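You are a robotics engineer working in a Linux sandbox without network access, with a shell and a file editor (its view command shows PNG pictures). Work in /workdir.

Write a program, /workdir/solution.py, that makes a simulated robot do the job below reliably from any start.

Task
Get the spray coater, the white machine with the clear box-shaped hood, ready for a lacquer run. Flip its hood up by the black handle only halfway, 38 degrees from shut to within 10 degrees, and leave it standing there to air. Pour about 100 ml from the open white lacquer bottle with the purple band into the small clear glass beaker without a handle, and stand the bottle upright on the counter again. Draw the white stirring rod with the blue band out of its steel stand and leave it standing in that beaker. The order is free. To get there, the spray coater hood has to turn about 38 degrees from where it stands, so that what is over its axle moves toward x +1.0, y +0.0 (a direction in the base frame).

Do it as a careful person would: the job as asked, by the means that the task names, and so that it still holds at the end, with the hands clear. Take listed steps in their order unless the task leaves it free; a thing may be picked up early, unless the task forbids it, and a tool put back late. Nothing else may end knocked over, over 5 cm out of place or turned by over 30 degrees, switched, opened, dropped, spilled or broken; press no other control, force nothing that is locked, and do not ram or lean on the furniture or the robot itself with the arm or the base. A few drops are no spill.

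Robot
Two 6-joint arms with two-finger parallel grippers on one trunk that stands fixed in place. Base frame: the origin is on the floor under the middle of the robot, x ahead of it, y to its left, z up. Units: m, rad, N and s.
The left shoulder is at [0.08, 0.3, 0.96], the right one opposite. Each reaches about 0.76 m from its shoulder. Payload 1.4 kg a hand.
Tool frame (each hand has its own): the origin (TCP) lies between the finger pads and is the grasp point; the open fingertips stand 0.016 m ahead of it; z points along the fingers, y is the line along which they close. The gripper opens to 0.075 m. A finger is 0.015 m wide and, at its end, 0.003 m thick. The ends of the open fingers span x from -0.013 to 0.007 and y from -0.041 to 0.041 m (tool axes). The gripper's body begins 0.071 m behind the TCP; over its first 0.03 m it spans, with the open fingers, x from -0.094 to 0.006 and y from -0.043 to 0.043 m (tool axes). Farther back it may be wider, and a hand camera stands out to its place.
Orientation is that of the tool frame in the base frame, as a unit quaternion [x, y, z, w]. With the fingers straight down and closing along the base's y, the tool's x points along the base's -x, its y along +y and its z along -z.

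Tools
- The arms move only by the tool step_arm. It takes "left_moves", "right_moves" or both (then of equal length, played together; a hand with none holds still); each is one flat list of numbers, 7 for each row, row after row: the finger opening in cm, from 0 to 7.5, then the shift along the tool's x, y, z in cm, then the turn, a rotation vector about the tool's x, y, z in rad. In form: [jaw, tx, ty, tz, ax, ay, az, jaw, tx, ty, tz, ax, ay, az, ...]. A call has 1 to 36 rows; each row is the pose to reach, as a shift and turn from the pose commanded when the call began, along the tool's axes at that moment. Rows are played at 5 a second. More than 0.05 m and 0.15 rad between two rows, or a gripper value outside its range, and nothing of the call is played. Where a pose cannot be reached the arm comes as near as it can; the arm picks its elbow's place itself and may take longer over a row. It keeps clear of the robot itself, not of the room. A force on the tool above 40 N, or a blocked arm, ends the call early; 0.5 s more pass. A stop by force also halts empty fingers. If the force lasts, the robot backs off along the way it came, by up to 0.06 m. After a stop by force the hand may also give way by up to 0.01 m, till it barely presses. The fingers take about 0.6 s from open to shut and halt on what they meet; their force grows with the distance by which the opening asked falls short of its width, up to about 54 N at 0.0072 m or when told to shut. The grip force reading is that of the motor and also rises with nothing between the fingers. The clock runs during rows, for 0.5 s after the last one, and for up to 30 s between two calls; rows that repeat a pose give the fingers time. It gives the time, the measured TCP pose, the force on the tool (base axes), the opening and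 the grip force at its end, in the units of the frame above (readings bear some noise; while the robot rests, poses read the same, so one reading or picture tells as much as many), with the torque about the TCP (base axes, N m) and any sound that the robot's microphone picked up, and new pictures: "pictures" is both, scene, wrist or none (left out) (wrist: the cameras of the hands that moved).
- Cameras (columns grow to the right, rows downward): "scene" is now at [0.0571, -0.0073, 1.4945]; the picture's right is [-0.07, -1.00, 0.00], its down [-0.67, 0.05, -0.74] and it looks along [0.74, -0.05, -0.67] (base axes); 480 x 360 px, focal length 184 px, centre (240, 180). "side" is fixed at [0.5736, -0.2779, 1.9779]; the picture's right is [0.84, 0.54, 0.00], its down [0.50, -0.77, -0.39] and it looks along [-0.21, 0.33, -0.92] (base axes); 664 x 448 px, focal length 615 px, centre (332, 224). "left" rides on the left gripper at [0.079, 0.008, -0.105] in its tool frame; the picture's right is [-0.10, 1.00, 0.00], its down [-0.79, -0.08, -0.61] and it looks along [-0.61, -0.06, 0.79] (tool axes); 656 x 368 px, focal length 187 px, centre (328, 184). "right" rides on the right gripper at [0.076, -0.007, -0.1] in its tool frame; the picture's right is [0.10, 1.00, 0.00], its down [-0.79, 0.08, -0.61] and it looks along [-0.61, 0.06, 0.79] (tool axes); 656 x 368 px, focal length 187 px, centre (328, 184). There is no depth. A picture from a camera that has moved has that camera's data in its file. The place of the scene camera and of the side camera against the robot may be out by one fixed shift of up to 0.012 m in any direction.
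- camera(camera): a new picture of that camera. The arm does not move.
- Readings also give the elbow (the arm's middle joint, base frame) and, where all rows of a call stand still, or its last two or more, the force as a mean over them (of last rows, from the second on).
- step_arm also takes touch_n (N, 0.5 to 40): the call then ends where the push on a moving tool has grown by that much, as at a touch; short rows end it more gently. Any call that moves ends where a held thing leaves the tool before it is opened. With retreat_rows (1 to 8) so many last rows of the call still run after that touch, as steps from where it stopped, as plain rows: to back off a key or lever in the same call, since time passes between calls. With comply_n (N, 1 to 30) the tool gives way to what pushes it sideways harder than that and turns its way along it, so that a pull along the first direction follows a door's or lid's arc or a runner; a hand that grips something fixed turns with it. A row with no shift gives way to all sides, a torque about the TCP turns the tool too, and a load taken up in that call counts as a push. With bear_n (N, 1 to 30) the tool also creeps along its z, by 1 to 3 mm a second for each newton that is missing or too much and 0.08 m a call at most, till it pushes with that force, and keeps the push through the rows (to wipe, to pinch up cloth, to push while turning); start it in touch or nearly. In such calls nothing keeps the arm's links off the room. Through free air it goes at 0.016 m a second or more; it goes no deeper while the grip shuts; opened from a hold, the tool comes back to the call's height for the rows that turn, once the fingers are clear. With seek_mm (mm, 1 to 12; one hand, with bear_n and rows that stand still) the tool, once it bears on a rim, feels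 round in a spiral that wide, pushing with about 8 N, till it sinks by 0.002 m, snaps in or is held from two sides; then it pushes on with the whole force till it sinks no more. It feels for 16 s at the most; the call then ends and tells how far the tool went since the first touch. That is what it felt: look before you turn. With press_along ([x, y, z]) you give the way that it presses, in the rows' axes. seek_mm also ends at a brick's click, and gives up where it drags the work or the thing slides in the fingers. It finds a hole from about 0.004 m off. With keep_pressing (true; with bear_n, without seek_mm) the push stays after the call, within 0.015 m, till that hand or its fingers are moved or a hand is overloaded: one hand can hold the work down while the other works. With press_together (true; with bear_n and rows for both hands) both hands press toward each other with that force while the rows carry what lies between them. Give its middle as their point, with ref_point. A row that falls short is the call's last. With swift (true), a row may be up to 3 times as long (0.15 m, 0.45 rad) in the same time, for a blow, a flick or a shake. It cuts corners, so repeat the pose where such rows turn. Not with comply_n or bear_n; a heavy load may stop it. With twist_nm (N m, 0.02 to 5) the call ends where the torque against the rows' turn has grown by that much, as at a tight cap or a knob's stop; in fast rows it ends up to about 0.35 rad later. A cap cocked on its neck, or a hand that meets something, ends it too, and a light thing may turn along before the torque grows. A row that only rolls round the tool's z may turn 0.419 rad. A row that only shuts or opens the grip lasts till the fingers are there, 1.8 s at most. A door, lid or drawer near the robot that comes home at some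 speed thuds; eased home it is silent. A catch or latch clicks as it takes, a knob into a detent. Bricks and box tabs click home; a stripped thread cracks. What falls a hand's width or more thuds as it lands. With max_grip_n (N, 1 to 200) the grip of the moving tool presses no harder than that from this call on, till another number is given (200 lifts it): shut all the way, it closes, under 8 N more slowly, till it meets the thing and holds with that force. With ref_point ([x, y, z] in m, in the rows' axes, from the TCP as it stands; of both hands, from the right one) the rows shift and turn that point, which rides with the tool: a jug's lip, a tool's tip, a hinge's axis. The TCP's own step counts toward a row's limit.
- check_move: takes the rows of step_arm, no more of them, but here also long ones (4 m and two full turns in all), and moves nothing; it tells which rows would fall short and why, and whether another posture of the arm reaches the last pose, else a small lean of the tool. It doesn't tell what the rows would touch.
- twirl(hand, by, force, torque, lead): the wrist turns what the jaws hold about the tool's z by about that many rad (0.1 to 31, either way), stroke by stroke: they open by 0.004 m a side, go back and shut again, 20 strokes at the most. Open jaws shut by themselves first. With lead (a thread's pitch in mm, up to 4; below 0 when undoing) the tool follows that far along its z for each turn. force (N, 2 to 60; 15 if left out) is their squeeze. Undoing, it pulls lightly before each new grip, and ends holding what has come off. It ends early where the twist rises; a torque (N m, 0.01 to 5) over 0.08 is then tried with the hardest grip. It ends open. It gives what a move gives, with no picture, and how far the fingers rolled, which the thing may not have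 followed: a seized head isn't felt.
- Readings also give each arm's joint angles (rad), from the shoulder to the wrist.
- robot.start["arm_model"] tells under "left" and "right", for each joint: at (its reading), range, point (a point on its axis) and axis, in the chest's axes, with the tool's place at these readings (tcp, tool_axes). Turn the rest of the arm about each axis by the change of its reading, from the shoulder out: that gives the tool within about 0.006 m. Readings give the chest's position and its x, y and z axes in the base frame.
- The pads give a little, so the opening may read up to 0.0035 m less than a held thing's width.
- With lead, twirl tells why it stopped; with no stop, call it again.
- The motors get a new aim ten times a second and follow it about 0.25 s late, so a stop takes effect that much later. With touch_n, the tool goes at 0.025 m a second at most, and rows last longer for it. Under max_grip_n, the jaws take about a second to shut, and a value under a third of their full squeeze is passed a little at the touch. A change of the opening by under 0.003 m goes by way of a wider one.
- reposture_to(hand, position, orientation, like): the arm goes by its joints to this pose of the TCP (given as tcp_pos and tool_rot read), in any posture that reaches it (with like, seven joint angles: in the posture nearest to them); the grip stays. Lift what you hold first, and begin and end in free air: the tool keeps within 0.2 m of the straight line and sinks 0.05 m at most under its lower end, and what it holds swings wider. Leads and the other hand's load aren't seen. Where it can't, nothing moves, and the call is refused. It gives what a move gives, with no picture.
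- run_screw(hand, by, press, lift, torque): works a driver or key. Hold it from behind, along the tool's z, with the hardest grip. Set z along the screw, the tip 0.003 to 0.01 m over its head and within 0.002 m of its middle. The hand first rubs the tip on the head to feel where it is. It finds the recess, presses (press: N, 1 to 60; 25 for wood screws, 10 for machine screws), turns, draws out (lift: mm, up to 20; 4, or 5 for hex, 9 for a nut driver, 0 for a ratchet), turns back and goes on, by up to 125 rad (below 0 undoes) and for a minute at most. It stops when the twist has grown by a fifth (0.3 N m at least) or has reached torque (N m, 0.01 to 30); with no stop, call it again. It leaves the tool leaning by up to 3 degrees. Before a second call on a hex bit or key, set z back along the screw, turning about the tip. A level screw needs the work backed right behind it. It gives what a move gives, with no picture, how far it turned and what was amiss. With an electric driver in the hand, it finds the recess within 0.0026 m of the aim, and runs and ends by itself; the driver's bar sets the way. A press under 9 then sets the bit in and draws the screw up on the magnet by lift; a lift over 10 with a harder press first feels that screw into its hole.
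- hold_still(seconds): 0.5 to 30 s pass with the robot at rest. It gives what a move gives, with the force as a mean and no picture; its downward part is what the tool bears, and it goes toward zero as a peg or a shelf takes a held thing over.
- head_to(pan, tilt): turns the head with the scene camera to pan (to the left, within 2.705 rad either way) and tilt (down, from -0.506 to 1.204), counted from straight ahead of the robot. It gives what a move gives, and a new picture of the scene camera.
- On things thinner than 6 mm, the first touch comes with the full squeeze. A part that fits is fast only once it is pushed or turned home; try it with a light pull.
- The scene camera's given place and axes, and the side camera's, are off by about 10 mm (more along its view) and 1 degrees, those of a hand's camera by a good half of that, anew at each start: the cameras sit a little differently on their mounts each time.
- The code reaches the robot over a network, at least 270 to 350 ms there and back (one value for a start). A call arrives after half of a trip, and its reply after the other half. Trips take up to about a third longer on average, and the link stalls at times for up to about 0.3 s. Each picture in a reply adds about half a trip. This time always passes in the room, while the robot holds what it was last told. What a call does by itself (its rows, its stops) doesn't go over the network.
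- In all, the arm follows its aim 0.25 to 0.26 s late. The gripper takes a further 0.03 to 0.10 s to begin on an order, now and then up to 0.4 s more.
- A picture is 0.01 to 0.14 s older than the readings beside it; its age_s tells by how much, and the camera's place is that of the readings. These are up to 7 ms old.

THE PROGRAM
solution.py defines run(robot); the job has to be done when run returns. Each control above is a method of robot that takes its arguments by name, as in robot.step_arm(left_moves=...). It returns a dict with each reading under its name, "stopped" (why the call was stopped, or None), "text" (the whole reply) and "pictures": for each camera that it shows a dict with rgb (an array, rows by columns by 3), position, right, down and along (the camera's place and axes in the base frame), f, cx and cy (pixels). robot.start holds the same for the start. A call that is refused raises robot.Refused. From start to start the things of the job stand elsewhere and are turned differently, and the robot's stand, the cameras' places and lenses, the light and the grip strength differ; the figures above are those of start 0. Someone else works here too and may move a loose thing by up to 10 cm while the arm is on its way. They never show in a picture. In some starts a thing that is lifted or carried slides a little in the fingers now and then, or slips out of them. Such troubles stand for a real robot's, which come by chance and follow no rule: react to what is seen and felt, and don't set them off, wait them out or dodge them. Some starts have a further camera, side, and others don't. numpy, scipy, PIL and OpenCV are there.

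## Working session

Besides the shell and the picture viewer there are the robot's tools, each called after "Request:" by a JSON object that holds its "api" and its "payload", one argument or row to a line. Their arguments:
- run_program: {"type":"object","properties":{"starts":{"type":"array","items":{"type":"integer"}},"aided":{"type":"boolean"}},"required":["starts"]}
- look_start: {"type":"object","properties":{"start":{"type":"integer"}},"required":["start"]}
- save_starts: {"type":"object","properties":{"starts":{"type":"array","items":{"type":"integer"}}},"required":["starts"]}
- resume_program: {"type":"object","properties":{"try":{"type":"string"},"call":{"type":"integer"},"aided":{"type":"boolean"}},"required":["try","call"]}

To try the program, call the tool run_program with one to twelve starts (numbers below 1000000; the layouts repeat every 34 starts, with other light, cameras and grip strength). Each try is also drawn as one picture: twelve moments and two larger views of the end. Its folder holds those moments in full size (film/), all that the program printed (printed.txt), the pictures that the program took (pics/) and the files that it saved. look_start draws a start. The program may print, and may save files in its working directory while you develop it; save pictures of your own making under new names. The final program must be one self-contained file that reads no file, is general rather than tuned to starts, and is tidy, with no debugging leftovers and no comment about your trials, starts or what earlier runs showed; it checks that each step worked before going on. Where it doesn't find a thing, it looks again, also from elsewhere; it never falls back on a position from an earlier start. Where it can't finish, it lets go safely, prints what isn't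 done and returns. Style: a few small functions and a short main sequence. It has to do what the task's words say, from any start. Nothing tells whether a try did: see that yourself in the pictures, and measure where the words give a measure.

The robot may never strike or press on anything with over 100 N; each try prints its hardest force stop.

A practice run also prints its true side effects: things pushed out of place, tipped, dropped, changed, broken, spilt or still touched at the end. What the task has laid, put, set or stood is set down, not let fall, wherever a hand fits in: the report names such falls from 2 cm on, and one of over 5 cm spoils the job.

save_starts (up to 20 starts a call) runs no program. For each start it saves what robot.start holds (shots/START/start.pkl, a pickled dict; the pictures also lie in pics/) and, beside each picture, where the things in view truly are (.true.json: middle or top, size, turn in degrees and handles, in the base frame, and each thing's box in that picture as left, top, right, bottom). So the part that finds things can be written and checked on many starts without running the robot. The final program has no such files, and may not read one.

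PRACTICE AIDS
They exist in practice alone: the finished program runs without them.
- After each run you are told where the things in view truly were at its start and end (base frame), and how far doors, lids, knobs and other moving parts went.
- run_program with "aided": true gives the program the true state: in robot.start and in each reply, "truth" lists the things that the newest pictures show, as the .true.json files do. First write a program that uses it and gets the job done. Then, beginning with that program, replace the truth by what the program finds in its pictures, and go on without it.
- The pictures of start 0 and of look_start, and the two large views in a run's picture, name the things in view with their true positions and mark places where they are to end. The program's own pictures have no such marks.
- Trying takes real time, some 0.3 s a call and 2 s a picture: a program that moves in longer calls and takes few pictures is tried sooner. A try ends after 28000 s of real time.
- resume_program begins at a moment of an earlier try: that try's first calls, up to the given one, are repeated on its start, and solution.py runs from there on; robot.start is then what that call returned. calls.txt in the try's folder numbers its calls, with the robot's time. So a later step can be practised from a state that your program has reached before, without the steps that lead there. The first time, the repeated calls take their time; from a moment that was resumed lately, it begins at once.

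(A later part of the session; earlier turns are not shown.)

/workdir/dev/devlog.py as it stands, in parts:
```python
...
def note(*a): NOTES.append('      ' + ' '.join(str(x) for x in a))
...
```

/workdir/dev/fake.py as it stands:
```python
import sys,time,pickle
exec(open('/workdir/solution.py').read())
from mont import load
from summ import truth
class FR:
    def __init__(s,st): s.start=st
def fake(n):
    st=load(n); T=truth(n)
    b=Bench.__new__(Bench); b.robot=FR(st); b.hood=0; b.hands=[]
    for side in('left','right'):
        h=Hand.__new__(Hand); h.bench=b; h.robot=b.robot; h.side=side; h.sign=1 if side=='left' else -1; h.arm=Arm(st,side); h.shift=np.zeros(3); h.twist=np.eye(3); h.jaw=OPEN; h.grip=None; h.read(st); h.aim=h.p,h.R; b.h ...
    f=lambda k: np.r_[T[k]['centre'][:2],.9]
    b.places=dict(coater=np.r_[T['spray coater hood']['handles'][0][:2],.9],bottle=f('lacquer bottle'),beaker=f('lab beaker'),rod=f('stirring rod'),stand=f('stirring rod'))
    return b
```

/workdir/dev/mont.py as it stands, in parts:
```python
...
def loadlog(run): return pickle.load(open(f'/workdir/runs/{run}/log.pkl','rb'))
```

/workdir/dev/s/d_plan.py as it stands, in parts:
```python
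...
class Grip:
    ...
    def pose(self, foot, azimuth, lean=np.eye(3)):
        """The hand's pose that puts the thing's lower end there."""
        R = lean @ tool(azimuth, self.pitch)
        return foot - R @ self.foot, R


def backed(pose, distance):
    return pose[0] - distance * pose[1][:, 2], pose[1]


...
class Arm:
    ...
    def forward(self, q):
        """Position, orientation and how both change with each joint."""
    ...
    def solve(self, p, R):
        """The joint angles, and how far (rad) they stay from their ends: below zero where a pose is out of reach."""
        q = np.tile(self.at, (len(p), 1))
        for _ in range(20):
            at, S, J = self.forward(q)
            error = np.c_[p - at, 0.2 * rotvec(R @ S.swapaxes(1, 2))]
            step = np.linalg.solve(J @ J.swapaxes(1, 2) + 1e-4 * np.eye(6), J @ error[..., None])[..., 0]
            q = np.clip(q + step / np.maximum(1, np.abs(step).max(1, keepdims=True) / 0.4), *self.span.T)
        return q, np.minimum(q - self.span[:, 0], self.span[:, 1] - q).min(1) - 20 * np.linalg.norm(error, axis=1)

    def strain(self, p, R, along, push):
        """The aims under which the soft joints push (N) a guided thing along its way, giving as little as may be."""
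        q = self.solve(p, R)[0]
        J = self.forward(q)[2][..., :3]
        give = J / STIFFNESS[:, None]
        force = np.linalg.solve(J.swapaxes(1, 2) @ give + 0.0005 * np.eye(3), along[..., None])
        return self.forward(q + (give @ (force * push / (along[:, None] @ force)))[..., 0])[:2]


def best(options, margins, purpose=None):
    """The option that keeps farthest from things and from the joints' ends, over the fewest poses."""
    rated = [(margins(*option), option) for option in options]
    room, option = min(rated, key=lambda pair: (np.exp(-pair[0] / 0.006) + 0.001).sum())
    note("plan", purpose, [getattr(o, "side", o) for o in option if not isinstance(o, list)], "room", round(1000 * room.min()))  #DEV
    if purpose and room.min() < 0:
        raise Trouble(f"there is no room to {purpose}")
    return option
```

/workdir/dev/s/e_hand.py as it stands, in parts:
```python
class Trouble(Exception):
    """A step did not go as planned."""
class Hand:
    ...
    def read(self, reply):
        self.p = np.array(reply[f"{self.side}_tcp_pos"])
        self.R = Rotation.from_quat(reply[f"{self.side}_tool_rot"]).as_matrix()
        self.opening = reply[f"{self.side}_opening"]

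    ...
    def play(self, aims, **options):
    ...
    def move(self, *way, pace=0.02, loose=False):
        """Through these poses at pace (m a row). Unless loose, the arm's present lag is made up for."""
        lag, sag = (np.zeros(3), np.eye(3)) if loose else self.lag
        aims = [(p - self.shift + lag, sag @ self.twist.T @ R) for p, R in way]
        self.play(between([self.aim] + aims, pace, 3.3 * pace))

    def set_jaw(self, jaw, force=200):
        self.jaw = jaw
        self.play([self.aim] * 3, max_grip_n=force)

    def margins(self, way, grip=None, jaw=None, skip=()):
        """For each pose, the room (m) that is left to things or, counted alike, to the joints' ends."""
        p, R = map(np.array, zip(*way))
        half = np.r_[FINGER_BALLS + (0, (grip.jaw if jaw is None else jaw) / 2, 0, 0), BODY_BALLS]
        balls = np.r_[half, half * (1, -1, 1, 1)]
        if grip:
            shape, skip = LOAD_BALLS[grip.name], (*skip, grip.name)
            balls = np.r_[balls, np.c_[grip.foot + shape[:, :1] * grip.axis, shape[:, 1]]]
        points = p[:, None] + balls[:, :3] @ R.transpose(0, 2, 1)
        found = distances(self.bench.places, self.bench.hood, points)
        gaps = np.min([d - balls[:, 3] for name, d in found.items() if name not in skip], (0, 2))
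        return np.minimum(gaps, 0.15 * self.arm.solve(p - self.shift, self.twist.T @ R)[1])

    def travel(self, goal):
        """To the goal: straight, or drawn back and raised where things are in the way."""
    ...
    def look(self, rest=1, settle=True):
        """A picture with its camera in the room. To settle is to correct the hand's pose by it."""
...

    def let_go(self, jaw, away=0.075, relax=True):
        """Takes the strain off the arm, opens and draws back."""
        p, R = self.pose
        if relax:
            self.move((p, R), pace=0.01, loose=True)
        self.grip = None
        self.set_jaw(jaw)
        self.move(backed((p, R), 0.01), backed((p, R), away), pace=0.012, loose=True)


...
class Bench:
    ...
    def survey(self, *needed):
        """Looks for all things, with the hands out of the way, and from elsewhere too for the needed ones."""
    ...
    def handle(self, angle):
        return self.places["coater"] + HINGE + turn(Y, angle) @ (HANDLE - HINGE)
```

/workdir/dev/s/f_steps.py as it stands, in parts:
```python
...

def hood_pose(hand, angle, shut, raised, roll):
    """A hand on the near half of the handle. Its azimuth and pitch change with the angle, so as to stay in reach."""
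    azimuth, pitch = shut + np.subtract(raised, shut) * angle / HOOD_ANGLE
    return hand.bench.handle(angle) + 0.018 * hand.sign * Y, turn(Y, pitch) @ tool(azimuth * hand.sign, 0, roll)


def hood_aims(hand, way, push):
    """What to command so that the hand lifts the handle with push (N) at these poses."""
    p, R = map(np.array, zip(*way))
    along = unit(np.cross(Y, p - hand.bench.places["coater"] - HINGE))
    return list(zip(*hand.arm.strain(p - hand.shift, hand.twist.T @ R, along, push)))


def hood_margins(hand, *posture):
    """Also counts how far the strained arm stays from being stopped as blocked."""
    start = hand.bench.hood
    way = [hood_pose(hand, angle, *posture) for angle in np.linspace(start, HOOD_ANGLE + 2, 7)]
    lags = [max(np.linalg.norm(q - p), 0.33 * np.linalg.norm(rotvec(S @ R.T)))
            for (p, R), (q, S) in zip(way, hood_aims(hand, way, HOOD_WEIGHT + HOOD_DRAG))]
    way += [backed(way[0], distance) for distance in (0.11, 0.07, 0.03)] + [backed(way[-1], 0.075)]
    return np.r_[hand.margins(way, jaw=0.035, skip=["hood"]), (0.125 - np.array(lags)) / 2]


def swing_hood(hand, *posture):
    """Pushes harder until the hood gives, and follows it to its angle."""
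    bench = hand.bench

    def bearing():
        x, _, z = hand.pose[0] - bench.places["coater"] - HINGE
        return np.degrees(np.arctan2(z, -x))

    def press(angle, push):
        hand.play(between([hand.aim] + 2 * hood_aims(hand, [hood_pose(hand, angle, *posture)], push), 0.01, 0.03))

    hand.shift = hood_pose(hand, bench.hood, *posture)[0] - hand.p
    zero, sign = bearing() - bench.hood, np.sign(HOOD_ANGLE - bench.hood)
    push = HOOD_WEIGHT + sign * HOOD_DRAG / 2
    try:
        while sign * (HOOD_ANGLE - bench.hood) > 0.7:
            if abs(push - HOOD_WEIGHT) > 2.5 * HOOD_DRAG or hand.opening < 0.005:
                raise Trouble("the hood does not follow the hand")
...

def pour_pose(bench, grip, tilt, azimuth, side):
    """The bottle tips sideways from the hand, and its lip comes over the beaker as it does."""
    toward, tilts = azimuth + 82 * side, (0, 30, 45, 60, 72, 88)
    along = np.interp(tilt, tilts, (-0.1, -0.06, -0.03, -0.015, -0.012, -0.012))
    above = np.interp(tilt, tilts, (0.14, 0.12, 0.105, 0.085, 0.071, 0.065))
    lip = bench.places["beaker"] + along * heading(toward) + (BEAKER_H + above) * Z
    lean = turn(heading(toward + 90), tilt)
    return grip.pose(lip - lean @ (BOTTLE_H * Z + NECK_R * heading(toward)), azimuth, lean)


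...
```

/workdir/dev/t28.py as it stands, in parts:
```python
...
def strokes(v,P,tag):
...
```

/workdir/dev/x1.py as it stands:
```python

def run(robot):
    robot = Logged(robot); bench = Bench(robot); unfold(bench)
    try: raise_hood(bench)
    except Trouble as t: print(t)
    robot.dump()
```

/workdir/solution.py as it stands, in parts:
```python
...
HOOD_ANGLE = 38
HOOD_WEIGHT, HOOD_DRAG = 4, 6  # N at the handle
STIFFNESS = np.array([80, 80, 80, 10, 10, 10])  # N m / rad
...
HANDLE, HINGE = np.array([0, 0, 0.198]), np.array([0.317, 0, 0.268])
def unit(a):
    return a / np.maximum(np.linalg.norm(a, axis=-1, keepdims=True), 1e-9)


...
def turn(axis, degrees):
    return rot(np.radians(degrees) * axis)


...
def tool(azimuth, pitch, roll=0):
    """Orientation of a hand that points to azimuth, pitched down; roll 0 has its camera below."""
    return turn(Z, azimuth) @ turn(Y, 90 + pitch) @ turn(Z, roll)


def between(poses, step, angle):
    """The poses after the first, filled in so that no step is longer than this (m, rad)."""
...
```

View /workdir/runs/010_start0/film.png

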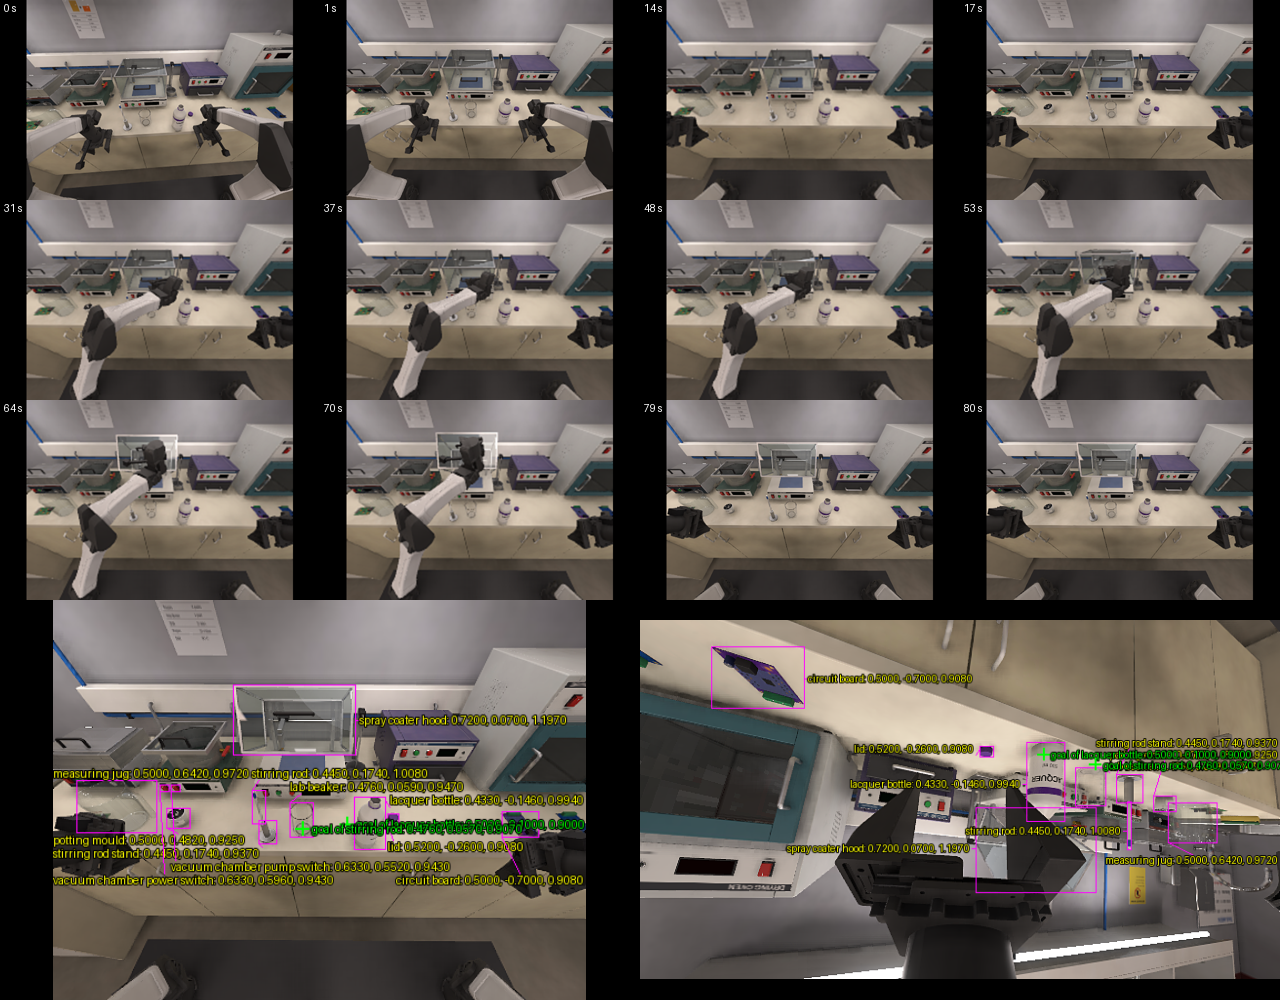

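```bash
cd /workdir/dev; python3 - <<'EOF'
p='s/d_plan.py'; s=open(p).read()
s=s.replace('''"""The joint angles, and how far (rad) they stay from their ends: below zero where a pose is out of reach."""''','''"""The joint angles, and the room (m) left to their ends and to a stretched elbow: below zero out of reach."""''')
s=s.replace('''        return q, np.minimum(q - self.span[:, 0], self.span[:, 1] - q).min(1) - 20 * np.linalg.norm(error, axis=1)
''','''        room = np.c_[0.15 * (q - self.span[:, 0]), 0.15 * (self.span[:, 1] - q), 0.066 * np.maximum(q[:, 2] - 0.25, 0) ** 2]
        return q, room.min(1) - 3 * np.linalg.norm(error, axis=1)
''')
open(p,'w').write(s)
p='s/e_hand.py'; s=open(p).read()
s=s.replace('0.15 * self.arm.solve(','self.arm.solve(')
open(p,'w').write(s)
p='s/f_steps.py'; s=open(p).read()
a=s.index('def hood_pose'); b=s.index('def pour_pose')
s=s[:a]+'''def hood_pose(hand, angle, shut, raised, roll):
    """A hand on the near half of the handle. Its azimuth and pitch change with the angle, so as to stay in reach."""
    azimuth, pitch = shut + np.subtract(raised, shut) * angle / HOOD_ANGLE
    return hand.bench.handle(angle) + 0.018 * hand.sign * Y, turn(Y, pitch) @ tool(azimuth * hand.sign, 0, roll)


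def hood_margins(hand, *posture):
    way = [hood_pose(hand, angle, *posture) for angle in np.linspace(hand.bench.hood, HOOD_ANGLE + 2, 5)]
    return hand.margins([backed(way[0], distance) for distance in (0.11, 0.07, 0.03)] + way, jaw=0.035, skip=["hood"])


def swing_hood(hand, *posture):
    """Turns the hood in strokes. Each ends with the hand just bearing it, and the readings then tell its angle."""
    bench, hinge = hand.bench, hand.bench.places["coater"] + HINGE

    def bearing():
        x, _, z = hand.pose[0] - hinge
        return np.degrees(np.arctan2(z, -x))

    def aims(angles, push):
        p, R = map(np.array, zip(*[hood_pose(hand, angle, *posture) for angle in angles]))
        return list(zip(*hand.arm.strain(p - hand.shift, hand.twist.T @ R, unit(np.cross(Y, p - hinge)), push)))

    hand.shift = hood_pose(hand, bench.hood, *posture)[0] - hand.p
    zero, drag = bearing() - bench.hood, HOOD_DRAG
    for _ in range(6):
        stroke = np.clip(HOOD_ANGLE + 1 - bench.hood, -15, 15)
        angles = bench.hood + stroke * np.array([0, 0.25, 0.5, 0.75, 1, 1, 1, 1])
        way = aims(angles, HOOD_WEIGHT + np.sign(stroke) * drag) + aims(angles[-1:], HOOD_WEIGHT)
        hand.play(between([hand.aim] + way, 0.012, 0.04))
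        bench.hood = bearing() - zero
        note("hood", bench.hood.round(1), "aim", angles[-1].round(1), "drag", drag)  #DEV
        if abs(HOOD_ANGLE + 1 - bench.hood) < 2 or hand.opening < 0.005:
            return
        drag += 1.5 * (np.sign(stroke) * (angles[-1] - bench.hood) > 2)


def raise_hood(bench):
    bench.survey("hood")
    if abs(bench.hood - HOOD_ANGLE) < 5:
        return
    shut, raised = product((0, 12), (0, 12, 24)), product((-25, -12), (-10, -18))
    hand, *posture = best(product(bench.hands, shut, raised, (90, -90)), hood_margins, "reach the handle")
    hand.jaw, grasp = 0.035, hood_pose(hand, bench.hood, *posture)
    hand.travel(backed(grasp, 0.11))
    for distance in (0.055, 0):
        hand.look()
        hand.move(backed(grasp, distance), pace=0.012)
    try:
        hand.set_jaw(0, force=15)
        if not 0.005 < hand.opening < 0.02:
            raise Trouble("the fingers missed the handle")
        swing_hood(hand, *posture)
    finally:
        hand.set_jaw(0.032)
        p, R = hand.pose
        away = unit(R[:, 2] * (-1, -1, 0)) + 0.15 * Z
        hand.move((p + 0.004 * Z, R), (p + 0.004 * Z + 0.08 * away, R), pace=0.007, loose=True)
    bench.survey("hood")
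    if abs(bench.hood - HOOD_ANGLE) > 5:
        raise Trouble(f"the hood stands at {bench.hood:.0f} degrees")


'''+s[b:]
open(p,'w').write(s)
p='s/e_hand.py'; s=open(p).read()
s=s.replace('''    def let_go(self, jaw, away=0.075, relax=True):''','''    def let_go(self, jaw, away=0.075):''').replace('''        if relax:
            self.move((p, R), pace=0.01, loose=True)''','''        self.move((p, R), pace=0.01, loose=True)''')
open(p,'w').write(s)
EOF
./build.sh; cat > t46.py <<'EOF'
from fake import *
for n in range(34):
    b=fake(n); t=time.time()
    shut, raised = product((0, 12), (0, 12, 24)), product((-25, -12), (-10, -18))
    hand,*po=best(product(b.hands, shut, raised, (90, -90)), hood_margins)
    m=hood_margins(hand,*po)
    print(n,b.places['coater'][:2]*1000,hand.side,po,'geo',(1000*m[:11]).round().astype(int),'%.1f'%(time.time()-t))
EOF
python3 t46.py | awk 'NR%2==1 || /636/'; cat s/*.py devlog.py x1.py > ../solution.py
```

```text
821 ../solution.py
0 [586.  70.] left [(12, 24), (-25, -10), 90] geo [62 61 37 30 54 83 70 60] 0.8
2 [586. -30.] right [(12, 0), (-12, -18), 90] geo [64 65 59 51 65 87 91 61] 0.9
4 [586.  70.] left [(0, 24), (-25, -10), 90] geo [54 44 26 29 60 82 70 60] 1.0
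6 [636.  70.] left [(0, 24), (-25, -18), 90] geo [73 42 24 27 52 74 63 38] 0.9
8 [586. 120.] left [(0, 24), (-25, -10), 90] geo [81 61 56 58 82 80 71 64] 0.9
10 [586.  20.] right [(0, 0), (-12, -18), 90] geo [73 73 56 51 65 89 86 44] 1.2
12 [586.  70.] left [(12, 24), (-25, -10), 90] geo [62 59 34 27 54 83 70 61] 1.0
14 [586.  20.] left [(0, 0), (-12, -18), -90] geo [72 66 65 58 73 84 91 59] 0.9
16 [586. 120.] left [(12, 0), (-12, -18), -90] geo [73 73 73 73 78 81 83 83] 0.9
17 [636. 120.] left [(0, 24), (-25, -18), 90] geo [100  77  66  65  75  75  65  51] 0.9
18 [586.  70.] left [(12, 24), (-25, -10), 90] geo [62 56 31 25 54 83 70 60] 0.9
20 [586.  70.] left [(0, 24), (-25, -10), 90] geo [110 102  90  78  96  82  70  60] 0.9
22 [586.  70.] left [(0, 24), (-25, -10), 90] geo [60 44 45 48 75 82 70 61] 1.1
24 [586.  70.] left [(0, 0), (-12, -18), -90] geo [73 72 70 72 79 83 86 74] 0.8
26 [636. -80.] right [(0, 24), (-25, -18), -90] geo [60 53 45 33 64 76 63 41] 1.0
27 [636. 120.] left [(0, 24), (-25, -18), 90] geo [108  95  79  65  88  75  65  51] 0.8
28 [586.  70.] left [(0, 24), (-25, -10), 90] geo [54 44 26 29 60 82 70 61] 0.8
30 [586. -30.] right [(0, 24), (-25, -18), -90] geo [84 64 60 56 77 76 60 48] 0.8
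32 [586.  70.] left [(12, 24), (-25, -10), 90] geo [62 61 36 29 54 83 70 60] 1.2
33 [636. 120.] left [(0, 24), (-25, -18), 90] geo [108  95  79  65  88  75  65  51] 1.1
```

Request:
{"api": "run_program", "payload": {
  "starts": [0,26,6],
  "aided": true
}}

```text
start 0: the program ran to its end; ended at 74 s after 25 calls; force stops 0; side effects: none; picture: runs/013_start0/film.png
truly, at the start (base frame, m): spray coater hood middle [0.727, 0.07, 1.112], turned to -0.0 degrees (shut 0.0, open 75.0); lacquer bottle middle [0.433, -0.146, 0.994], turned -60.0 degrees; lab beaker middle [0.476, 0.059, 0.947], turned -90.0 degrees; wash counter top [0.5, -0.1, 0.9], turned -90.0 degrees; stirring rod middle [0.445, 0.174, 1.008], turned -180.0 degrees; stirring rod stand middle [0.445, 0.174, 0.937], turned -180.0 degrees; lid middle [0.52, -0.26, 0.908], turned -180.0 degrees; potting mould middle [0.5, 0.482, 0.925], turned -90.0 degrees; spray coater power switch middle [0.603, 0.202, 0.946], turned to -7.0 degrees (shut -7.0, open 7.0); spray coater start button middle [0.604, 0.154, 0.946], slid to -0.0 (shut 0.0, open 0.003); spray coater stop button middle [0.604, 0.104, 0.946], slid to -0.0 (shut 0.0, open 0.003); measuring jug middle [0.5, 0.642, 0.972], turned -90.0 degrees; wash cupboard second door middle [0.41, 0.365, 0.493], turned to 0.0 degrees (shut 0.0, open 95.0); vacuum chamber pump switch middle [0.633, 0.552, 0.943], turned to -7.0 degrees (shut -7.0, open 7.0); wash cupboard third door middle [0.41, -0.125, 0.493], turned to 0.0 degrees (shut 0.0, open 95.0); vacuum chamber power switch middle [0.633, 0.596, 0.943], turned to -7.0 degrees (shut -7.0, open 7.0)
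truly, at the end (base frame, m): spray coater hood middle [0.725, 0.07, 1.219], turned to 33.8 degrees (shut 0.0, open 75.0); lacquer bottle middle [0.433, -0.146, 0.994], turned -60.0 degrees; lab beaker middle [0.476, 0.059, 0.947], turned -90.0 degrees; wash counter top [0.5, -0.1, 0.9], turned -90.0 degrees; stirring rod middle [0.445, 0.174, 1.008], turned -180.0 degrees; potting mould middle [0.5, 0.482, 0.925], turned -90.0 degrees; stirring rod stand middle [0.445, 0.174, 0.937], turned -180.0 degrees; lid middle [0.52, -0.26, 0.908], turned -180.0 degrees; measuring jug middle [0.5, 0.642, 0.972], turned -90.0 degrees; vacuum chamber pump switch middle [0.633, 0.552, 0.943], turned to -7.0 degrees (shut -7.0, open 7.0); spray coater power switch middle [0.603, 0.202, 0.946], turned to -7.0 degrees (shut -7.0, open 7.0); circuit board middle [0.5, -0.7, 0.908], turned -180.0 degrees; vacuum chamber power switch middle [0.633, 0.596, 0.943], turned to -7.0 degrees (shut -7.0, open 7.0); spray coater start button middle [0.604, 0.154, 0.946], slid to -0.0 (shut 0.0, open 0.003)
truly, parts that move: spray coater hood turns from 0 (shut) to 75 (open) degrees: -0 at the start, -0 to 33.9 on the way, 33.8 at the end; spray coater power switch turns from -7 (shut) to 7 (open) degrees: -7 at the start, -7 to -7 on the way, -7 at the end; spray coater start button slides from 0 (shut) to 3 (open) mm: -0 at the start, -0 to -0 on the way, -0 at the end; spray coater stop button slides from 0 (shut) to 3 (open) mm: -0 at the start, -0 to -0 on the way, -0 at the end; wash cupboard second door turns from 0 (shut) to 95 (open) degrees: 0 at the start, 0 to 0 on the way, 0 at the end; vacuum chamber pump switch turns from -7 (shut) to 7 (open) degrees: -7 at the start, -7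 to -7 on the way, -7 at the end; wash cupboard third door turns from 0 (shut) to 95 (open) degrees: 0 at the start, 0 to 0 on the way, 0 at the end; vacuum chamber power switch turns from -7 (shut) to 7 (open) degrees: -7 at the start, -7 to -7 on the way, -7 at the end

start 26: the program ran to its end; ended at 67 s after 22 calls; force stops 0; side effects: none; picture: runs/013_start26/film.png
truly, at the start (base frame, m): spray coater hood middle [0.777, -0.08, 1.112], turned to -0.0 degrees (shut 0.0, open 75.0); lacquer bottle middle [0.523, -0.169, 0.994], turned -116.0 degrees; lab beaker middle [0.58, 0.035, 0.947], turned 175.0 degrees; wash counter top [0.55, -0.25, 0.9], turned -90.0 degrees; stirring rod middle [0.495, 0.114, 1.008], turned -180.0 degrees; potting mould middle [0.55, 0.422, 0.925], turned -90.0 degrees; stirring rod stand middle [0.495, 0.114, 0.937], turned -180.0 degrees; vacuum chamber pump switch middle [0.683, 0.402, 0.943], turned to -7.0 degrees (shut -7.0, open 7.0); vacuum chamber power switch middle [0.683, 0.446, 0.943], turned to -7.0 degrees (shut -7.0, open 7.0); measuring jug middle [0.55, 0.582, 0.972], turned -90.0 degrees; spray coater power switch middle [0.653, 0.052, 0.946], turned to -7.0 degrees (shut -7.0, open 7.0); spray coater start button middle [0.654, 0.004, 0.946], slid to -0.0 (shut 0.0, open 0.003); wash cupboard third door middle [0.46, -0.275, 0.493], turned to 0.0 degrees (shut 0.0, open 95.0); wash cupboard second door middle [0.46, 0.215, 0.493], turned to 0.0 degrees (shut 0.0, open 95.0); ultraviolet curing box power switch middle [0.763, -0.461, 1.048], turned to -7.0 degrees (shut -7.0, open 7.0); vacuum chamber vent valve middle [0.794, 0.215, 1.035], turned to 0.0 degrees (shut 0.0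, open 90.0)
truly, at the end (base frame, m): spray coater hood middle [0.778, -0.08, 1.227], turned to 36.3 degrees (shut 0.0, open 75.0); lacquer bottle middle [0.523, -0.169, 0.994], turned -116.0 degrees; lab beaker middle [0.58, 0.035, 0.947], turned 175.0 degrees; wash counter top [0.55, -0.25, 0.9], turned -90.0 degrees; stirring rod middle [0.495, 0.114, 1.008], turned -180.0 degrees; potting mould middle [0.55, 0.422, 0.925], turned -90.0 degrees; measuring jug middle [0.55, 0.582, 0.972], turned -90.0 degrees; lid middle [0.57, -0.41, 0.908], turned -180.0 degrees; stirring rod stand middle [0.495, 0.114, 0.937], turned -180.0 degrees
truly, parts that move: spray coater hood turns from 0 (shut) to 75 (open) degrees: -0 at the start, -0 to 36.4 on the way, 36.3 at the end; vacuum chamber pump switch turns from -7 (shut) to 7 (open) degrees: -7 at the start, -7 to -7 on the way, -7 at the end; vacuum chamber power switch turns from -7 (shut) to 7 (open) degrees: -7 at the start, -7 to -7 on the way, -7 at the end; spray coater power switch turns from -7 (shut) to 7 (open) degrees: -7 at the start, -7 to -7 on the way, -7 at the end; spray coater start button slides from 0 (shut) to 3 (open) mm: -0 at the start, -0 to -0 on the way, -0 at the end; wash cupboard third door turns from 0 (shut) to 95 (open) degrees: 0 at the start, 0 to 0 on the way, 0 at the end; wash cupboard second door turns from 0 (shut) to 95 (open) degrees: 0 at the start, 0 to 0 on the way, 0 at the end; ultraviolet curing box power switch turns from -7 (shut) to 7 (open) degrees: -7 at the start, -7 to -7 on the way, -7 at the end

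start 6: the program ran to its end; ended at 68 s after 24 calls; force stops 0; side effects: none; picture: runs/013_start6/film.png
truly, at the start (base frame, m): spray coater hood middle [0.777, 0.07, 1.112], turned to -0.0 degrees (shut 0.0, open 75.0); lacquer bottle middle [0.53, -0.164, 0.994], turned -58.0 degrees; lab beaker middle [0.578, -0.05, 0.947], turned -113.0 degrees; wash counter top [0.55, -0.1, 0.9], turned -90.0 degrees; stirring rod middle [0.495, 0.175, 1.008], turned -180.0 degrees; stirring rod stand middle [0.495, 0.175, 0.937], turned -180.0 degrees; lid middle [0.57, -0.26, 0.908], turned -180.0 degrees; potting mould middle [0.55, 0.483, 0.925], turned -90.0 degrees; spray coater power switch middle [0.653, 0.202, 0.946], turned to -7.0 degrees (shut -7.0, open 7.0); spray coater start button middle [0.654, 0.154, 0.946], slid to -0.0 (shut 0.0, open 0.003); spray coater stop button middle [0.654, 0.104, 0.946], slid to -0.0 (shut 0.0, open 0.003); vacuum chamber pump switch middle [0.683, 0.552, 0.943], turned to -7.0 degrees (shut -7.0, open 7.0); measuring jug middle [0.55, 0.643, 0.972], turned -90.0 degrees; ultraviolet curing box power switch middle [0.763, -0.311, 1.048], turned to -7.0 degrees (shut -7.0, open 7.0); wash cupboard second door middle [0.46, 0.365, 0.493], turned to 0.0 degrees (shut 0.0, open 95.0); vacuum chamber power switch middle [0.683, 0.596, 0.943], turned to -7.0 degrees (shut -7.0, open 7.0)
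truly, at the end (base frame, m): spray coater hood middle [0.779, 0.07, 1.23], turned to 37.2 degrees (shut 0.0, open 75.0); lacquer bottle middle [0.53, -0.164, 0.994], turned -58.0 degrees; lab beaker middle [0.578, -0.05, 0.947], turned -113.0 degrees; wash counter top [0.55, -0.1, 0.9], turned -90.0 degrees; stirring rod middle [0.495, 0.175, 1.008], turned -180.0 degrees; lid middle [0.57, -0.26, 0.908], turned -180.0 degrees; potting mould middle [0.55, 0.483, 0.925], turned -90.0 degrees; stirring rod stand middle [0.495, 0.175, 0.937], turned -180.0 degrees; measuring jug middle [0.55, 0.643, 0.972], turned -90.0 degrees
truly, parts that move: spray coater hood turns from 0 (shut) to 75 (open) degrees: -0 at the start, -0 to 37.3 on the way, 37.2 at the end; spray coater power switch turns from -7 (shut) to 7 (open) degrees: -7 at the start, -7 to -7 on the way, -7 at the end; spray coater start button slides from 0 (shut) to 3 (open) mm: -0 at the start, -0 to -0 on the way, -0 at the end; spray coater stop button slides from 0 (shut) to 3 (open) mm: -0 at the start, -0 to -0 on the way, -0 at the end; vacuum chamber pump switch turns from -7 (shut) to 7 (open) degrees: -7 at the start, -7 to -7 on the way, -7 at the end; ultraviolet curing box power switch turns from -7 (shut) to 7 (open) degrees: -7 at the start, -7 to -7 on the way, -7 at the end; wash cupboard second door turns from 0 (shut) to 95 (open) degrees: 0 at the start, 0 to 0 on the way, 0 at the end; vacuum chamber power switch turns from -7 (shut) to 7 (open) degrees: -7 at the start, -7 to -7 on the way, -7 at the end
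```

```bash
cd /workdir/dev; cat > hs.py <<'EOF'
import sys,re
from mont import *
for run in sys.argv[1:]:
    L=loadlog(run); print('==',run)
    for l in open(f'../runs/{run}/notes.txt'):
        m=re.match(r'\s*(\d+) t\d',l)
        if m and ('swing' in l or 'raise_hood/move' in l or 'raise_hood/set_jaw' in l):
            r=L[int(m[1])-1][1]; print(l.rstrip()[:120],[x['now'] for x in r.get('truth',[]) if 'hood' in x['name']])
        elif re.match(r'\s+(hood|spot hood|look)',l): print(l.rstrip())
EOF
python3 hs.py 013_start0 013_start26 013_start6
```

```text
== 013_start0
      look left shift [-3.4  6.   3.4] twist [ 0.7 -2.8  2.3]
      look right shift [0. 0. 0.] twist [-2.9 -0.4  1.1]
      spot hood 0.67 -0.5
      look left shift [-21.2  -3.4   8.4] twist [-4.7 -3.7  0.9]
 12 t28 raise_hood/move l p[ 558   80 1111] lag[ 3 -2 -1] sag[-0.2 -0.3 -0.3] op34.8 [-0.0]
      look left shift [-19.1  -3.    8.4] twist [-4.2 -4.   0.8]
 14 t32 raise_hood/move l p[ 604   91 1086] lag[ 4 -1 -1] sag[-0.3 -0.  -0.3] op34.8 [-0.0]
 15 t35 raise_hood/set_jaw l p[ 606   90 1089] lag[ 2  0 -3] sag[ 0.3  0.4 -0.1] op9.1 [-0.0]
 16 t42 raise_hood/swing_hood l p[ 602   87 1175] lag[-4  4 37] sag[-3.5 -5.4 -0.3] op9.5 [15.4]
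      hood 14.8 aim 14.5 drag 6
 17 t47 raise_hood/swing_hood l p[ 620   83 1231] lag[-6  7 40] sag[-2.3 -5.6  0.3] op9.0 [25.6]
      hood 25.4 aim 29.8 drag 6.0
 18 t51 raise_hood/swing_hood l p[ 638   80 1272] lag[-5 10 39] sag[-2.2 -6.5  1.5] op8.9 [32.7]
      hood 33.7 aim 39.0 drag 7.5
 19 t54 raise_hood/swing_hood l p[ 639   80 1275] lag[-7 11 36] sag[-1.9 -5.4  1.4] op8.9 [33.3]
      hood 34.3 aim 39.0 drag 9.0
 20 t58 raise_hood/swing_hood l p[ 640   80 1278] lag[-7 10 34] sag[-1.7 -4.5  1.5] op8.9 [33.7]
      hood 34.7 aim 39.0 drag 10.5
 21 t60 raise_hood/swing_hood l p[ 641   80 1279] lag[-8 11 33] sag[-1.7 -4.1  1.4] op8.9 [33.9]
      hood 35.0 aim 39.0 drag 12.0
 22 t62 raise_hood/set_jaw l p[ 639   82 1290] lag[-6  8 21] sag[-1.1 -2.7  0.9] op32.0 [33.9]
 23 t66 raise_hood/move l p[ 572  118 1301] lag[-3  2  6] sag[ 0.2 -0.8 -0. ] op31.9 [33.8]
      look left shift [-41.2  28.3  16. ] twist [ 0.5 -3.1  2.3]
      spot hood 0.87 34.5
== 013_start26
      look left shift [-5.2 -7.5  6.4] twist [ 0.8 -2.3 -2.1]
      look right shift [0. 0. 0.] twist [-0.3  2.9  0.7]
      spot hood 0.63 -0.1
      look right shift [  7.9 -14.6  -8.8] twist [-5.5  1.7 -0.2]
 12 t30 raise_hood/move r p[ 586  -96 1131] lag[ 2  0 -4] sag[-0.   0.7 -0.2] op35.2 [-0.0]
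      look right shift [  8.5 -14.  -12. ] twist [-5.3  1.4 -0.2]
 14 t34 raise_hood/move r p[ 634  -98 1110] lag[ 3  0 -4] sag[-0.4  0.6  0.2] op35.2 [-0.0]
 15 t37 raise_hood/set_jaw r p[ 636  -97 1111] lag[ 2 -1 -5] sag[ 0.8  0.7 -0.3] op9.5 [-0.0]
 16 t44 raise_hood/swing_hood r p[ 628 -100 1174] lag[-2  1 62] sag[  4.4 -10.5   1.8] op9.5 [10.2]
      hood 11.2 aim 14.9 drag 6
 17 t50 raise_hood/swing_hood r p[ 638  -98 1246] lag[-1  0 26] sag[ 2.  -5.   0.7] op9.0 [22.6]
      hood 24.1 aim 26.2 drag 7.5
 18 t54 raise_hood/swing_hood r p[ 661  -98 1325] lag[1 0 4] sag[ 0.8 -1.5  0.1] op9.0 [36.4]
      hood 38.8 aim 39.0 drag 9.0
 19 t55 raise_hood/set_jaw r p[ 659  -98 1331] lag[ 3  1 -2] sag[ 0.2  0.  -0. ] op31.5 [36.4]
 20 t59 raise_hood/move r p[ 592 -133 1340] lag[-4 -3  7] sag[ 0.4 -1.   0.1] op31.5 [36.3]
      look right shift [  8.8 -15.  -13. ] twist [-0.1  2.7  0.9]
      spot hood 0.93 37.0
== 013_start6
      look left shift [  6.7 -10.1  -1.9] twist [-1.8 -0.8 -0.5]
      look right shift [-46.8 -50.6   4.3] twist [2.3 2.9 0.6]
      spot hood 0.87 -0.2
      look left shift [ 7.1  1.7 -8.6] twist [ 1.4  1.7 -2. ]
 12 t28 raise_hood/move l p[ 581   83 1127] lag[ 4 -1  0] sag[-0.4 -0.1 -0.1] op34.8 [-0.0]
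      look left shift [  9.9   1.7 -11.8] twist [ 1.5  1.7 -2.1]
 14 t32 raise_hood/move l p[ 630   85 1112] lag[ 3  0 -4] sag[ 0.1  0.5 -0.4] op34.8 [-0.0]
 15 t35 raise_hood/set_jaw l p[ 630   85 1109] lag[ 3  0 -1] sag[ 0.1 -0.4  0. ] op9.8 [-0.0]
 16 t42 raise_hood/swing_hood l p[ 621   86 1177] lag[ 0  0 56] sag[-2.5 -9.2 -2.2] op9.9 [11.6]
      hood 11.9 aim 14.8 drag 6
 17 t47 raise_hood/swing_hood l p[ 634   86 1258] lag[-1 -1 15] sag[-0.3 -2.8 -0.7] op9.8 [26.5]
      hood 26.6 aim 26.9 drag 7.5
 18 t51 raise_hood/swing_hood l p[ 658   86 1318] lag[-1 -1 10] sag[-0.  -2.7  0.2] op9.5 [37.2]
      hood 38.1 aim 39.0 drag 7.5
 19 t52 raise_hood/set_jaw l p[ 656   87 1326] lag[ 1 -2  2] sag[ 0.2 -1.4  0.1] op31.6 [37.3]
 20 t56 raise_hood/move l p[ 588  121 1336] lag[-4  2  6] sag[-0.3 -0.7 -0.1] op31.6 [37.2]
      look left shift [ 12.  -11.8  -2.6] twist [-1.8 -0.9 -0.4]
      look right shift [-39.9 -44.4   0.4] twist [ 0.8  3.5 -0.1]
      spot hood 0.86 37.1
```

```bash
cd /workdir/dev; python3 - <<'EOF'
p='s/d_plan.py'; s=open(p).read()
a=s.index('    def strain('); b=s.index('def best(')
s=s[:a]+'''    def strain(self, p, R, forces):
        """The aims under which the soft joints stand at these poses and push with these forces (N)."""
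        q = self.solve(p, R)[0]
        torques = (self.forward(q)[2][..., :3] * forces[:, None]).sum(-1)
        return self.forward(q + torques / STIFFNESS)[:2]


'''+s[b:]
open(p,'w').write(s)
p='s/f_steps.py'; s=open(p).read()
s=s.replace('unit(np.cross(Y, p - hinge)), push)))','push * unit(np.cross(Y, p - hinge)))))').replace('hand.set_jaw(0, force=15)','hand.set_jaw(0, force=35)').replace('for distance in (0.055, 0):','for distance in (0.055, 0.002):')
open(p,'w').write(s)
EOF
cat s/*.py devlog.py x1.py > ../solution.py
```

```text
(no output)
```

Request:
{"api": "run_program", "payload": {
  "starts": [0,26,14],
  "aided": true
}}

```text
start 0: the program ran to its end; ended at 88 s after 25 calls; force stops 0; side effects: none; picture: runs/014_start0/film.png
truly, at the start (base frame, m): spray coater hood middle [0.727, 0.07, 1.112], turned to -0.0 degrees (shut 0.0, open 75.0); lacquer bottle middle [0.433, -0.146, 0.994], turned -60.0 degrees; lab beaker middle [0.476, 0.059, 0.947], turned -90.0 degrees; wash counter top [0.5, -0.1, 0.9], turned -90.0 degrees; stirring rod middle [0.445, 0.174, 1.008], turned -180.0 degrees; stirring rod stand middle [0.445, 0.174, 0.937], turned -180.0 degrees; lid middle [0.52, -0.26, 0.908], turned -180.0 degrees; potting mould middle [0.5, 0.482, 0.925], turned -90.0 degrees; spray coater power switch middle [0.603, 0.202, 0.946], turned to -7.0 degrees (shut -7.0, open 7.0); spray coater start button middle [0.604, 0.154, 0.946], slid to -0.0 (shut 0.0, open 0.003); spray coater stop button middle [0.604, 0.104, 0.946], slid to -0.0 (shut 0.0, open 0.003); measuring jug middle [0.5, 0.642, 0.972], turned -90.0 degrees; wash cupboard second door middle [0.41, 0.365, 0.493], turned to 0.0 degrees (shut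 0.0, open 95.0); vacuum chamber pump switch middle [0.633, 0.552, 0.943], turned to -7.0 degrees (shut -7.0, open 7.0); wash cupboard third door middle [0.41, -0.125, 0.493], turned to 0.0 degrees (shut 0.0, open 95.0); vacuum chamber power switch middle [0.633, 0.596, 0.943], turned to -7.0 degrees (shut -7.0, open 7.0)
truly, at the end (base frame, m): spray coater hood middle [0.727, 0.07, 1.225], turned to 35.6 degrees (shut 0.0, open 75.0); lacquer bottle middle [0.433, -0.146, 0.994], turned -60.0 degrees; lab beaker middle [0.476, 0.059, 0.947], turned -90.0 degrees; wash counter top [0.5, -0.1, 0.9], turned -90.0 degrees; stirring rod middle [0.445, 0.174, 1.008], turned -180.0 degrees; potting mould middle [0.5, 0.482, 0.925], turned -90.0 degrees; stirring rod stand middle [0.445, 0.174, 0.937], turned -180.0 degrees; lid middle [0.52, -0.26, 0.908], turned -180.0 degrees; measuring jug middle [0.5, 0.642, 0.972], turned -90.0 degrees; vacuum chamber pump switch middle [0.633, 0.552, 0.943], turned to -7.0 degrees (shut -7.0, open 7.0); spray coater power switch middle [0.603, 0.202, 0.946], turned to -7.0 degrees (shut -7.0, open 7.0); circuit board middle [0.5, -0.7, 0.908], turned -180.0 degrees; vacuum chamber power switch middle [0.633, 0.596, 0.943], turned to -7.0 degrees (shut -7.0, open 7.0)
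truly, parts that move: spray coater hood turns from 0 (shut) to 75 (open) degrees: -0 at the start, -0 to 35.7 on the way, 35.6 at the end; spray coater power switch turns from -7 (shut) to 7 (open) degrees: -7 at the start, -7 to -7 on the way, -7 at the end; spray coater start button slides from 0 (shut) to 3 (open) mm: -0 at the start, -0 to -0 on the way, -0 at the end; spray coater stop button slides from 0 (shut) to 3 (open) mm: -0 at the start, -0 to -0 on the way, -0 at the end; wash cupboard second door turns from 0 (shut) to 95 (open) degrees: 0 at the start, 0 to 0 on the way, 0 at the end; vacuum chamber pump switch turns from -7 (shut) to 7 (open) degrees: -7 at the start, -7 to -7 on the way, -7 at the end; wash cupboard third door turns from 0 (shut) to 95 (open) degrees: 0 at the start, 0 to 0 on the way, 0 at the end; vacuum chamber power switch turns from -7 (shut) to 7 (open) degrees: -7 at the start, -7 to -7 on the way, -7 at the end

start 26: the program ran to its end; ended at 69 s after 22 calls; force stops 0; side effects: none; picture: runs/014_start26/film.png
truly, at the start (base frame, m): spray coater hood middle [0.777, -0.08, 1.112], turned to -0.0 degrees (shut 0.0, open 75.0); lacquer bottle middle [0.523, -0.169, 0.994], turned -116.0 degrees; lab beaker middle [0.58, 0.035, 0.947], turned 175.0 degrees; wash counter top [0.55, -0.25, 0.9], turned -90.0 degrees; stirring rod middle [0.495, 0.114, 1.008], turned -180.0 degrees; potting mould middle [0.55, 0.422, 0.925], turned -90.0 degrees; stirring rod stand middle [0.495, 0.114, 0.937], turned -180.0 degrees; vacuum chamber pump switch middle [0.683, 0.402, 0.943], turned to -7.0 degrees (shut -7.0, open 7.0); vacuum chamber power switch middle [0.683, 0.446, 0.943], turned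 to -7.0 degrees (shut -7.0, open 7.0); measuring jug middle [0.55, 0.582, 0.972], turned -90.0 degrees; spray coater power switch middle [0.653, 0.052, 0.946], turned to -7.0 degrees (shut -7.0, open 7.0); spray coater start button middle [0.654, 0.004, 0.946], slid to -0.0 (shut 0.0, open 0.003); wash cupboard third door middle [0.46, -0.275, 0.493], turned to 0.0 degrees (shut 0.0, open 95.0); wash cupboard second door middle [0.46, 0.215, 0.493], turned to 0.0 degrees (shut 0.0, open 95.0); ultraviolet curing box power switch middle [0.763, -0.461, 1.048], turned to -7.0 degrees (shut -7.0, open 7.0); vacuum chamber vent valve middle [0.794, 0.215, 1.035], turned to 0.0 degrees (shut 0.0, open 90.0)
truly, at the end (base frame, m): spray coater hood middle [0.782, -0.08, 1.237], turned to 39.7 degrees (shut 0.0, open 75.0); lacquer bottle middle [0.523, -0.169, 0.994], turned -116.0 degrees; lab beaker middle [0.58, 0.035, 0.947], turned 175.0 degrees; wash counter top [0.55, -0.25, 0.9], turned -90.0 degrees; stirring rod middle [0.495, 0.114, 1.008], turned -180.0 degrees; potting mould middle [0.55, 0.422, 0.925], turned -90.0 degrees; measuring jug middle [0.55, 0.582, 0.972], turned -90.0 degrees; lid middle [0.57, -0.41, 0.908], turned -180.0 degrees; stirring rod stand middle [0.495, 0.114, 0.937], turned -180.0 degrees
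truly, parts that move: spray coater hood turns from 0 (shut) to 75 (open) degrees: -0 at the start, -0 to 39.8 on the way, 39.7 at the end; vacuum chamber pump switch turns from -7 (shut) to 7 (open) degrees: -7 at the start, -7 to -7 on the way, -7 at the end; vacuum chamber power switch turns from -7 (shut) to 7 (open) degrees: -7 at the start, -7 to -7 on the way, -7 at the end; spray coater power switch turns from -7 (shut) to 7 (open) degrees: -7 at the start, -7 to -7 on the way, -7 at the end; spray coater start button slides from 0 (shut) to 3 (open) mm: -0 at the start, -0 to -0 on the way, -0 at the end; wash cupboard third door turns from 0 (shut) to 95 (open) degrees: 0 at the start, 0 to 0 on the way, 0 at the end; wash cupboard second door turns from 0 (shut) to 95 (open) degrees: 0 at the start, 0 to 0 on the way, 0 at the end; ultraviolet curing box power switch turns from -7 (shut) to 7 (open) degrees: -7 at the start, -7 to -7 on the way, -7 at the end

start 14: the program ran to its end; ended at 66 s after 22 calls; force stops 0; side effects: none; picture: runs/014_start14/film.png
truly, at the start (base frame, m): spray coater hood middle [0.727, 0.02, 1.112], turned to -0.0 degrees (shut 0.0, open 75.0); lacquer bottle middle [0.478, -0.16, 0.994], turned 118.0 degrees; lab beaker middle [0.561, 0.133, 0.947], turned 159.0 degrees; wash counter top [0.5, -0.15, 0.9], turned -90.0 degrees; stirring rod middle [0.445, 0.205, 1.008], turned -180.0 degrees; stirring rod stand middle [0.445, 0.205, 0.937], turned -180.0 degrees; lid middle [0.52, -0.31, 0.908], turned -180.0 degrees; potting mould middle [0.5, 0.513, 0.925], turned -90.0 degrees; spray coater power switch middle [0.603, 0.152, 0.946], turned to -7.0 degrees (shut -7.0, open 7.0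); spray coater start button middle [0.604, 0.104, 0.946], slid to -0.0 (shut 0.0, open 0.003); spray coater stop button middle [0.604, 0.054, 0.946], slid to -0.0 (shut 0.0, open 0.003); vacuum chamber pump switch middle [0.633, 0.502, 0.943], turned to -7.0 degrees (shut -7.0, open 7.0); wash cupboard second door middle [0.41, 0.315, 0.493], turned to 0.0 degrees (shut 0.0, open 95.0); vacuum chamber power switch middle [0.633, 0.546, 0.943], turned to -7.0 degrees (shut -7.0, open 7.0); wash cupboard third door middle [0.41, -0.175, 0.493], turned to 0.0 degrees (shut 0.0, open 95.0); measuring jug middle [0.5, 0.673, 0.972], turned -90.0 degrees
truly, at the end (base frame, m): spray coater hood middle [0.731, 0.02, 1.235], turned to 38.9 degrees (shut 0.0, open 75.0); lacquer bottle middle [0.478, -0.16, 0.994], turned 118.0 degrees; lab beaker middle [0.561, 0.133, 0.947], turned 159.0 degrees; wash counter top [0.5, -0.15, 0.9], turned -90.0 degrees; stirring rod middle [0.445, 0.205, 1.008], turned -180.0 degrees; potting mould middle [0.5, 0.513, 0.925], turned -90.0 degrees; stirring rod stand middle [0.445, 0.205, 0.937], turned -180.0 degrees; lid middle [0.52, -0.31, 0.908], turned -180.0 degrees; measuring jug middle [0.5, 0.673, 0.972], turned -90.0 degrees; vacuum chamber pump switch middle [0.633, 0.502, 0.943], turned to -7.0 degrees (shut -7.0, open 7.0); vacuum chamber power switch middle [0.633, 0.546, 0.943], turned to -7.0 degrees (shut -7.0, open 7.0)
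truly, parts that move: spray coater hood turns from 0 (shut) to 75 (open) degrees: -0 at the start, -0 to 38.9 on the way, 38.9 at the end; spray coater power switch turns from -7 (shut) to 7 (open) degrees: -7 at the start, -7 to -7 on the way, -7 at the end; spray coater start button slides from 0 (shut) to 3 (open) mm: -0 at the start, -0 to -0 on the way, -0 at the end; spray coater stop button slides from 0 (shut) to 3 (open) mm: -0 at the start, -0 to -0 on the way, -0 at the end; vacuum chamber pump switch turns from -7 (shut) to 7 (open) degrees: -7 at the start, -7 to -7 on the way, -7 at the end; wash cupboard second door turns from 0 (shut) to 95 (open) degrees: 0 at the start, 0 to 0 on the way, 0 at the end; vacuum chamber power switch turns from -7 (shut) to 7 (open) degrees: -7 at the start, -7 to -7 on the way, -7 at the end; wash cupboard third door turns from 0 (shut) to 95 (open) degrees: 0 at the start, 0 to 0 on the way, 0 at the end
```

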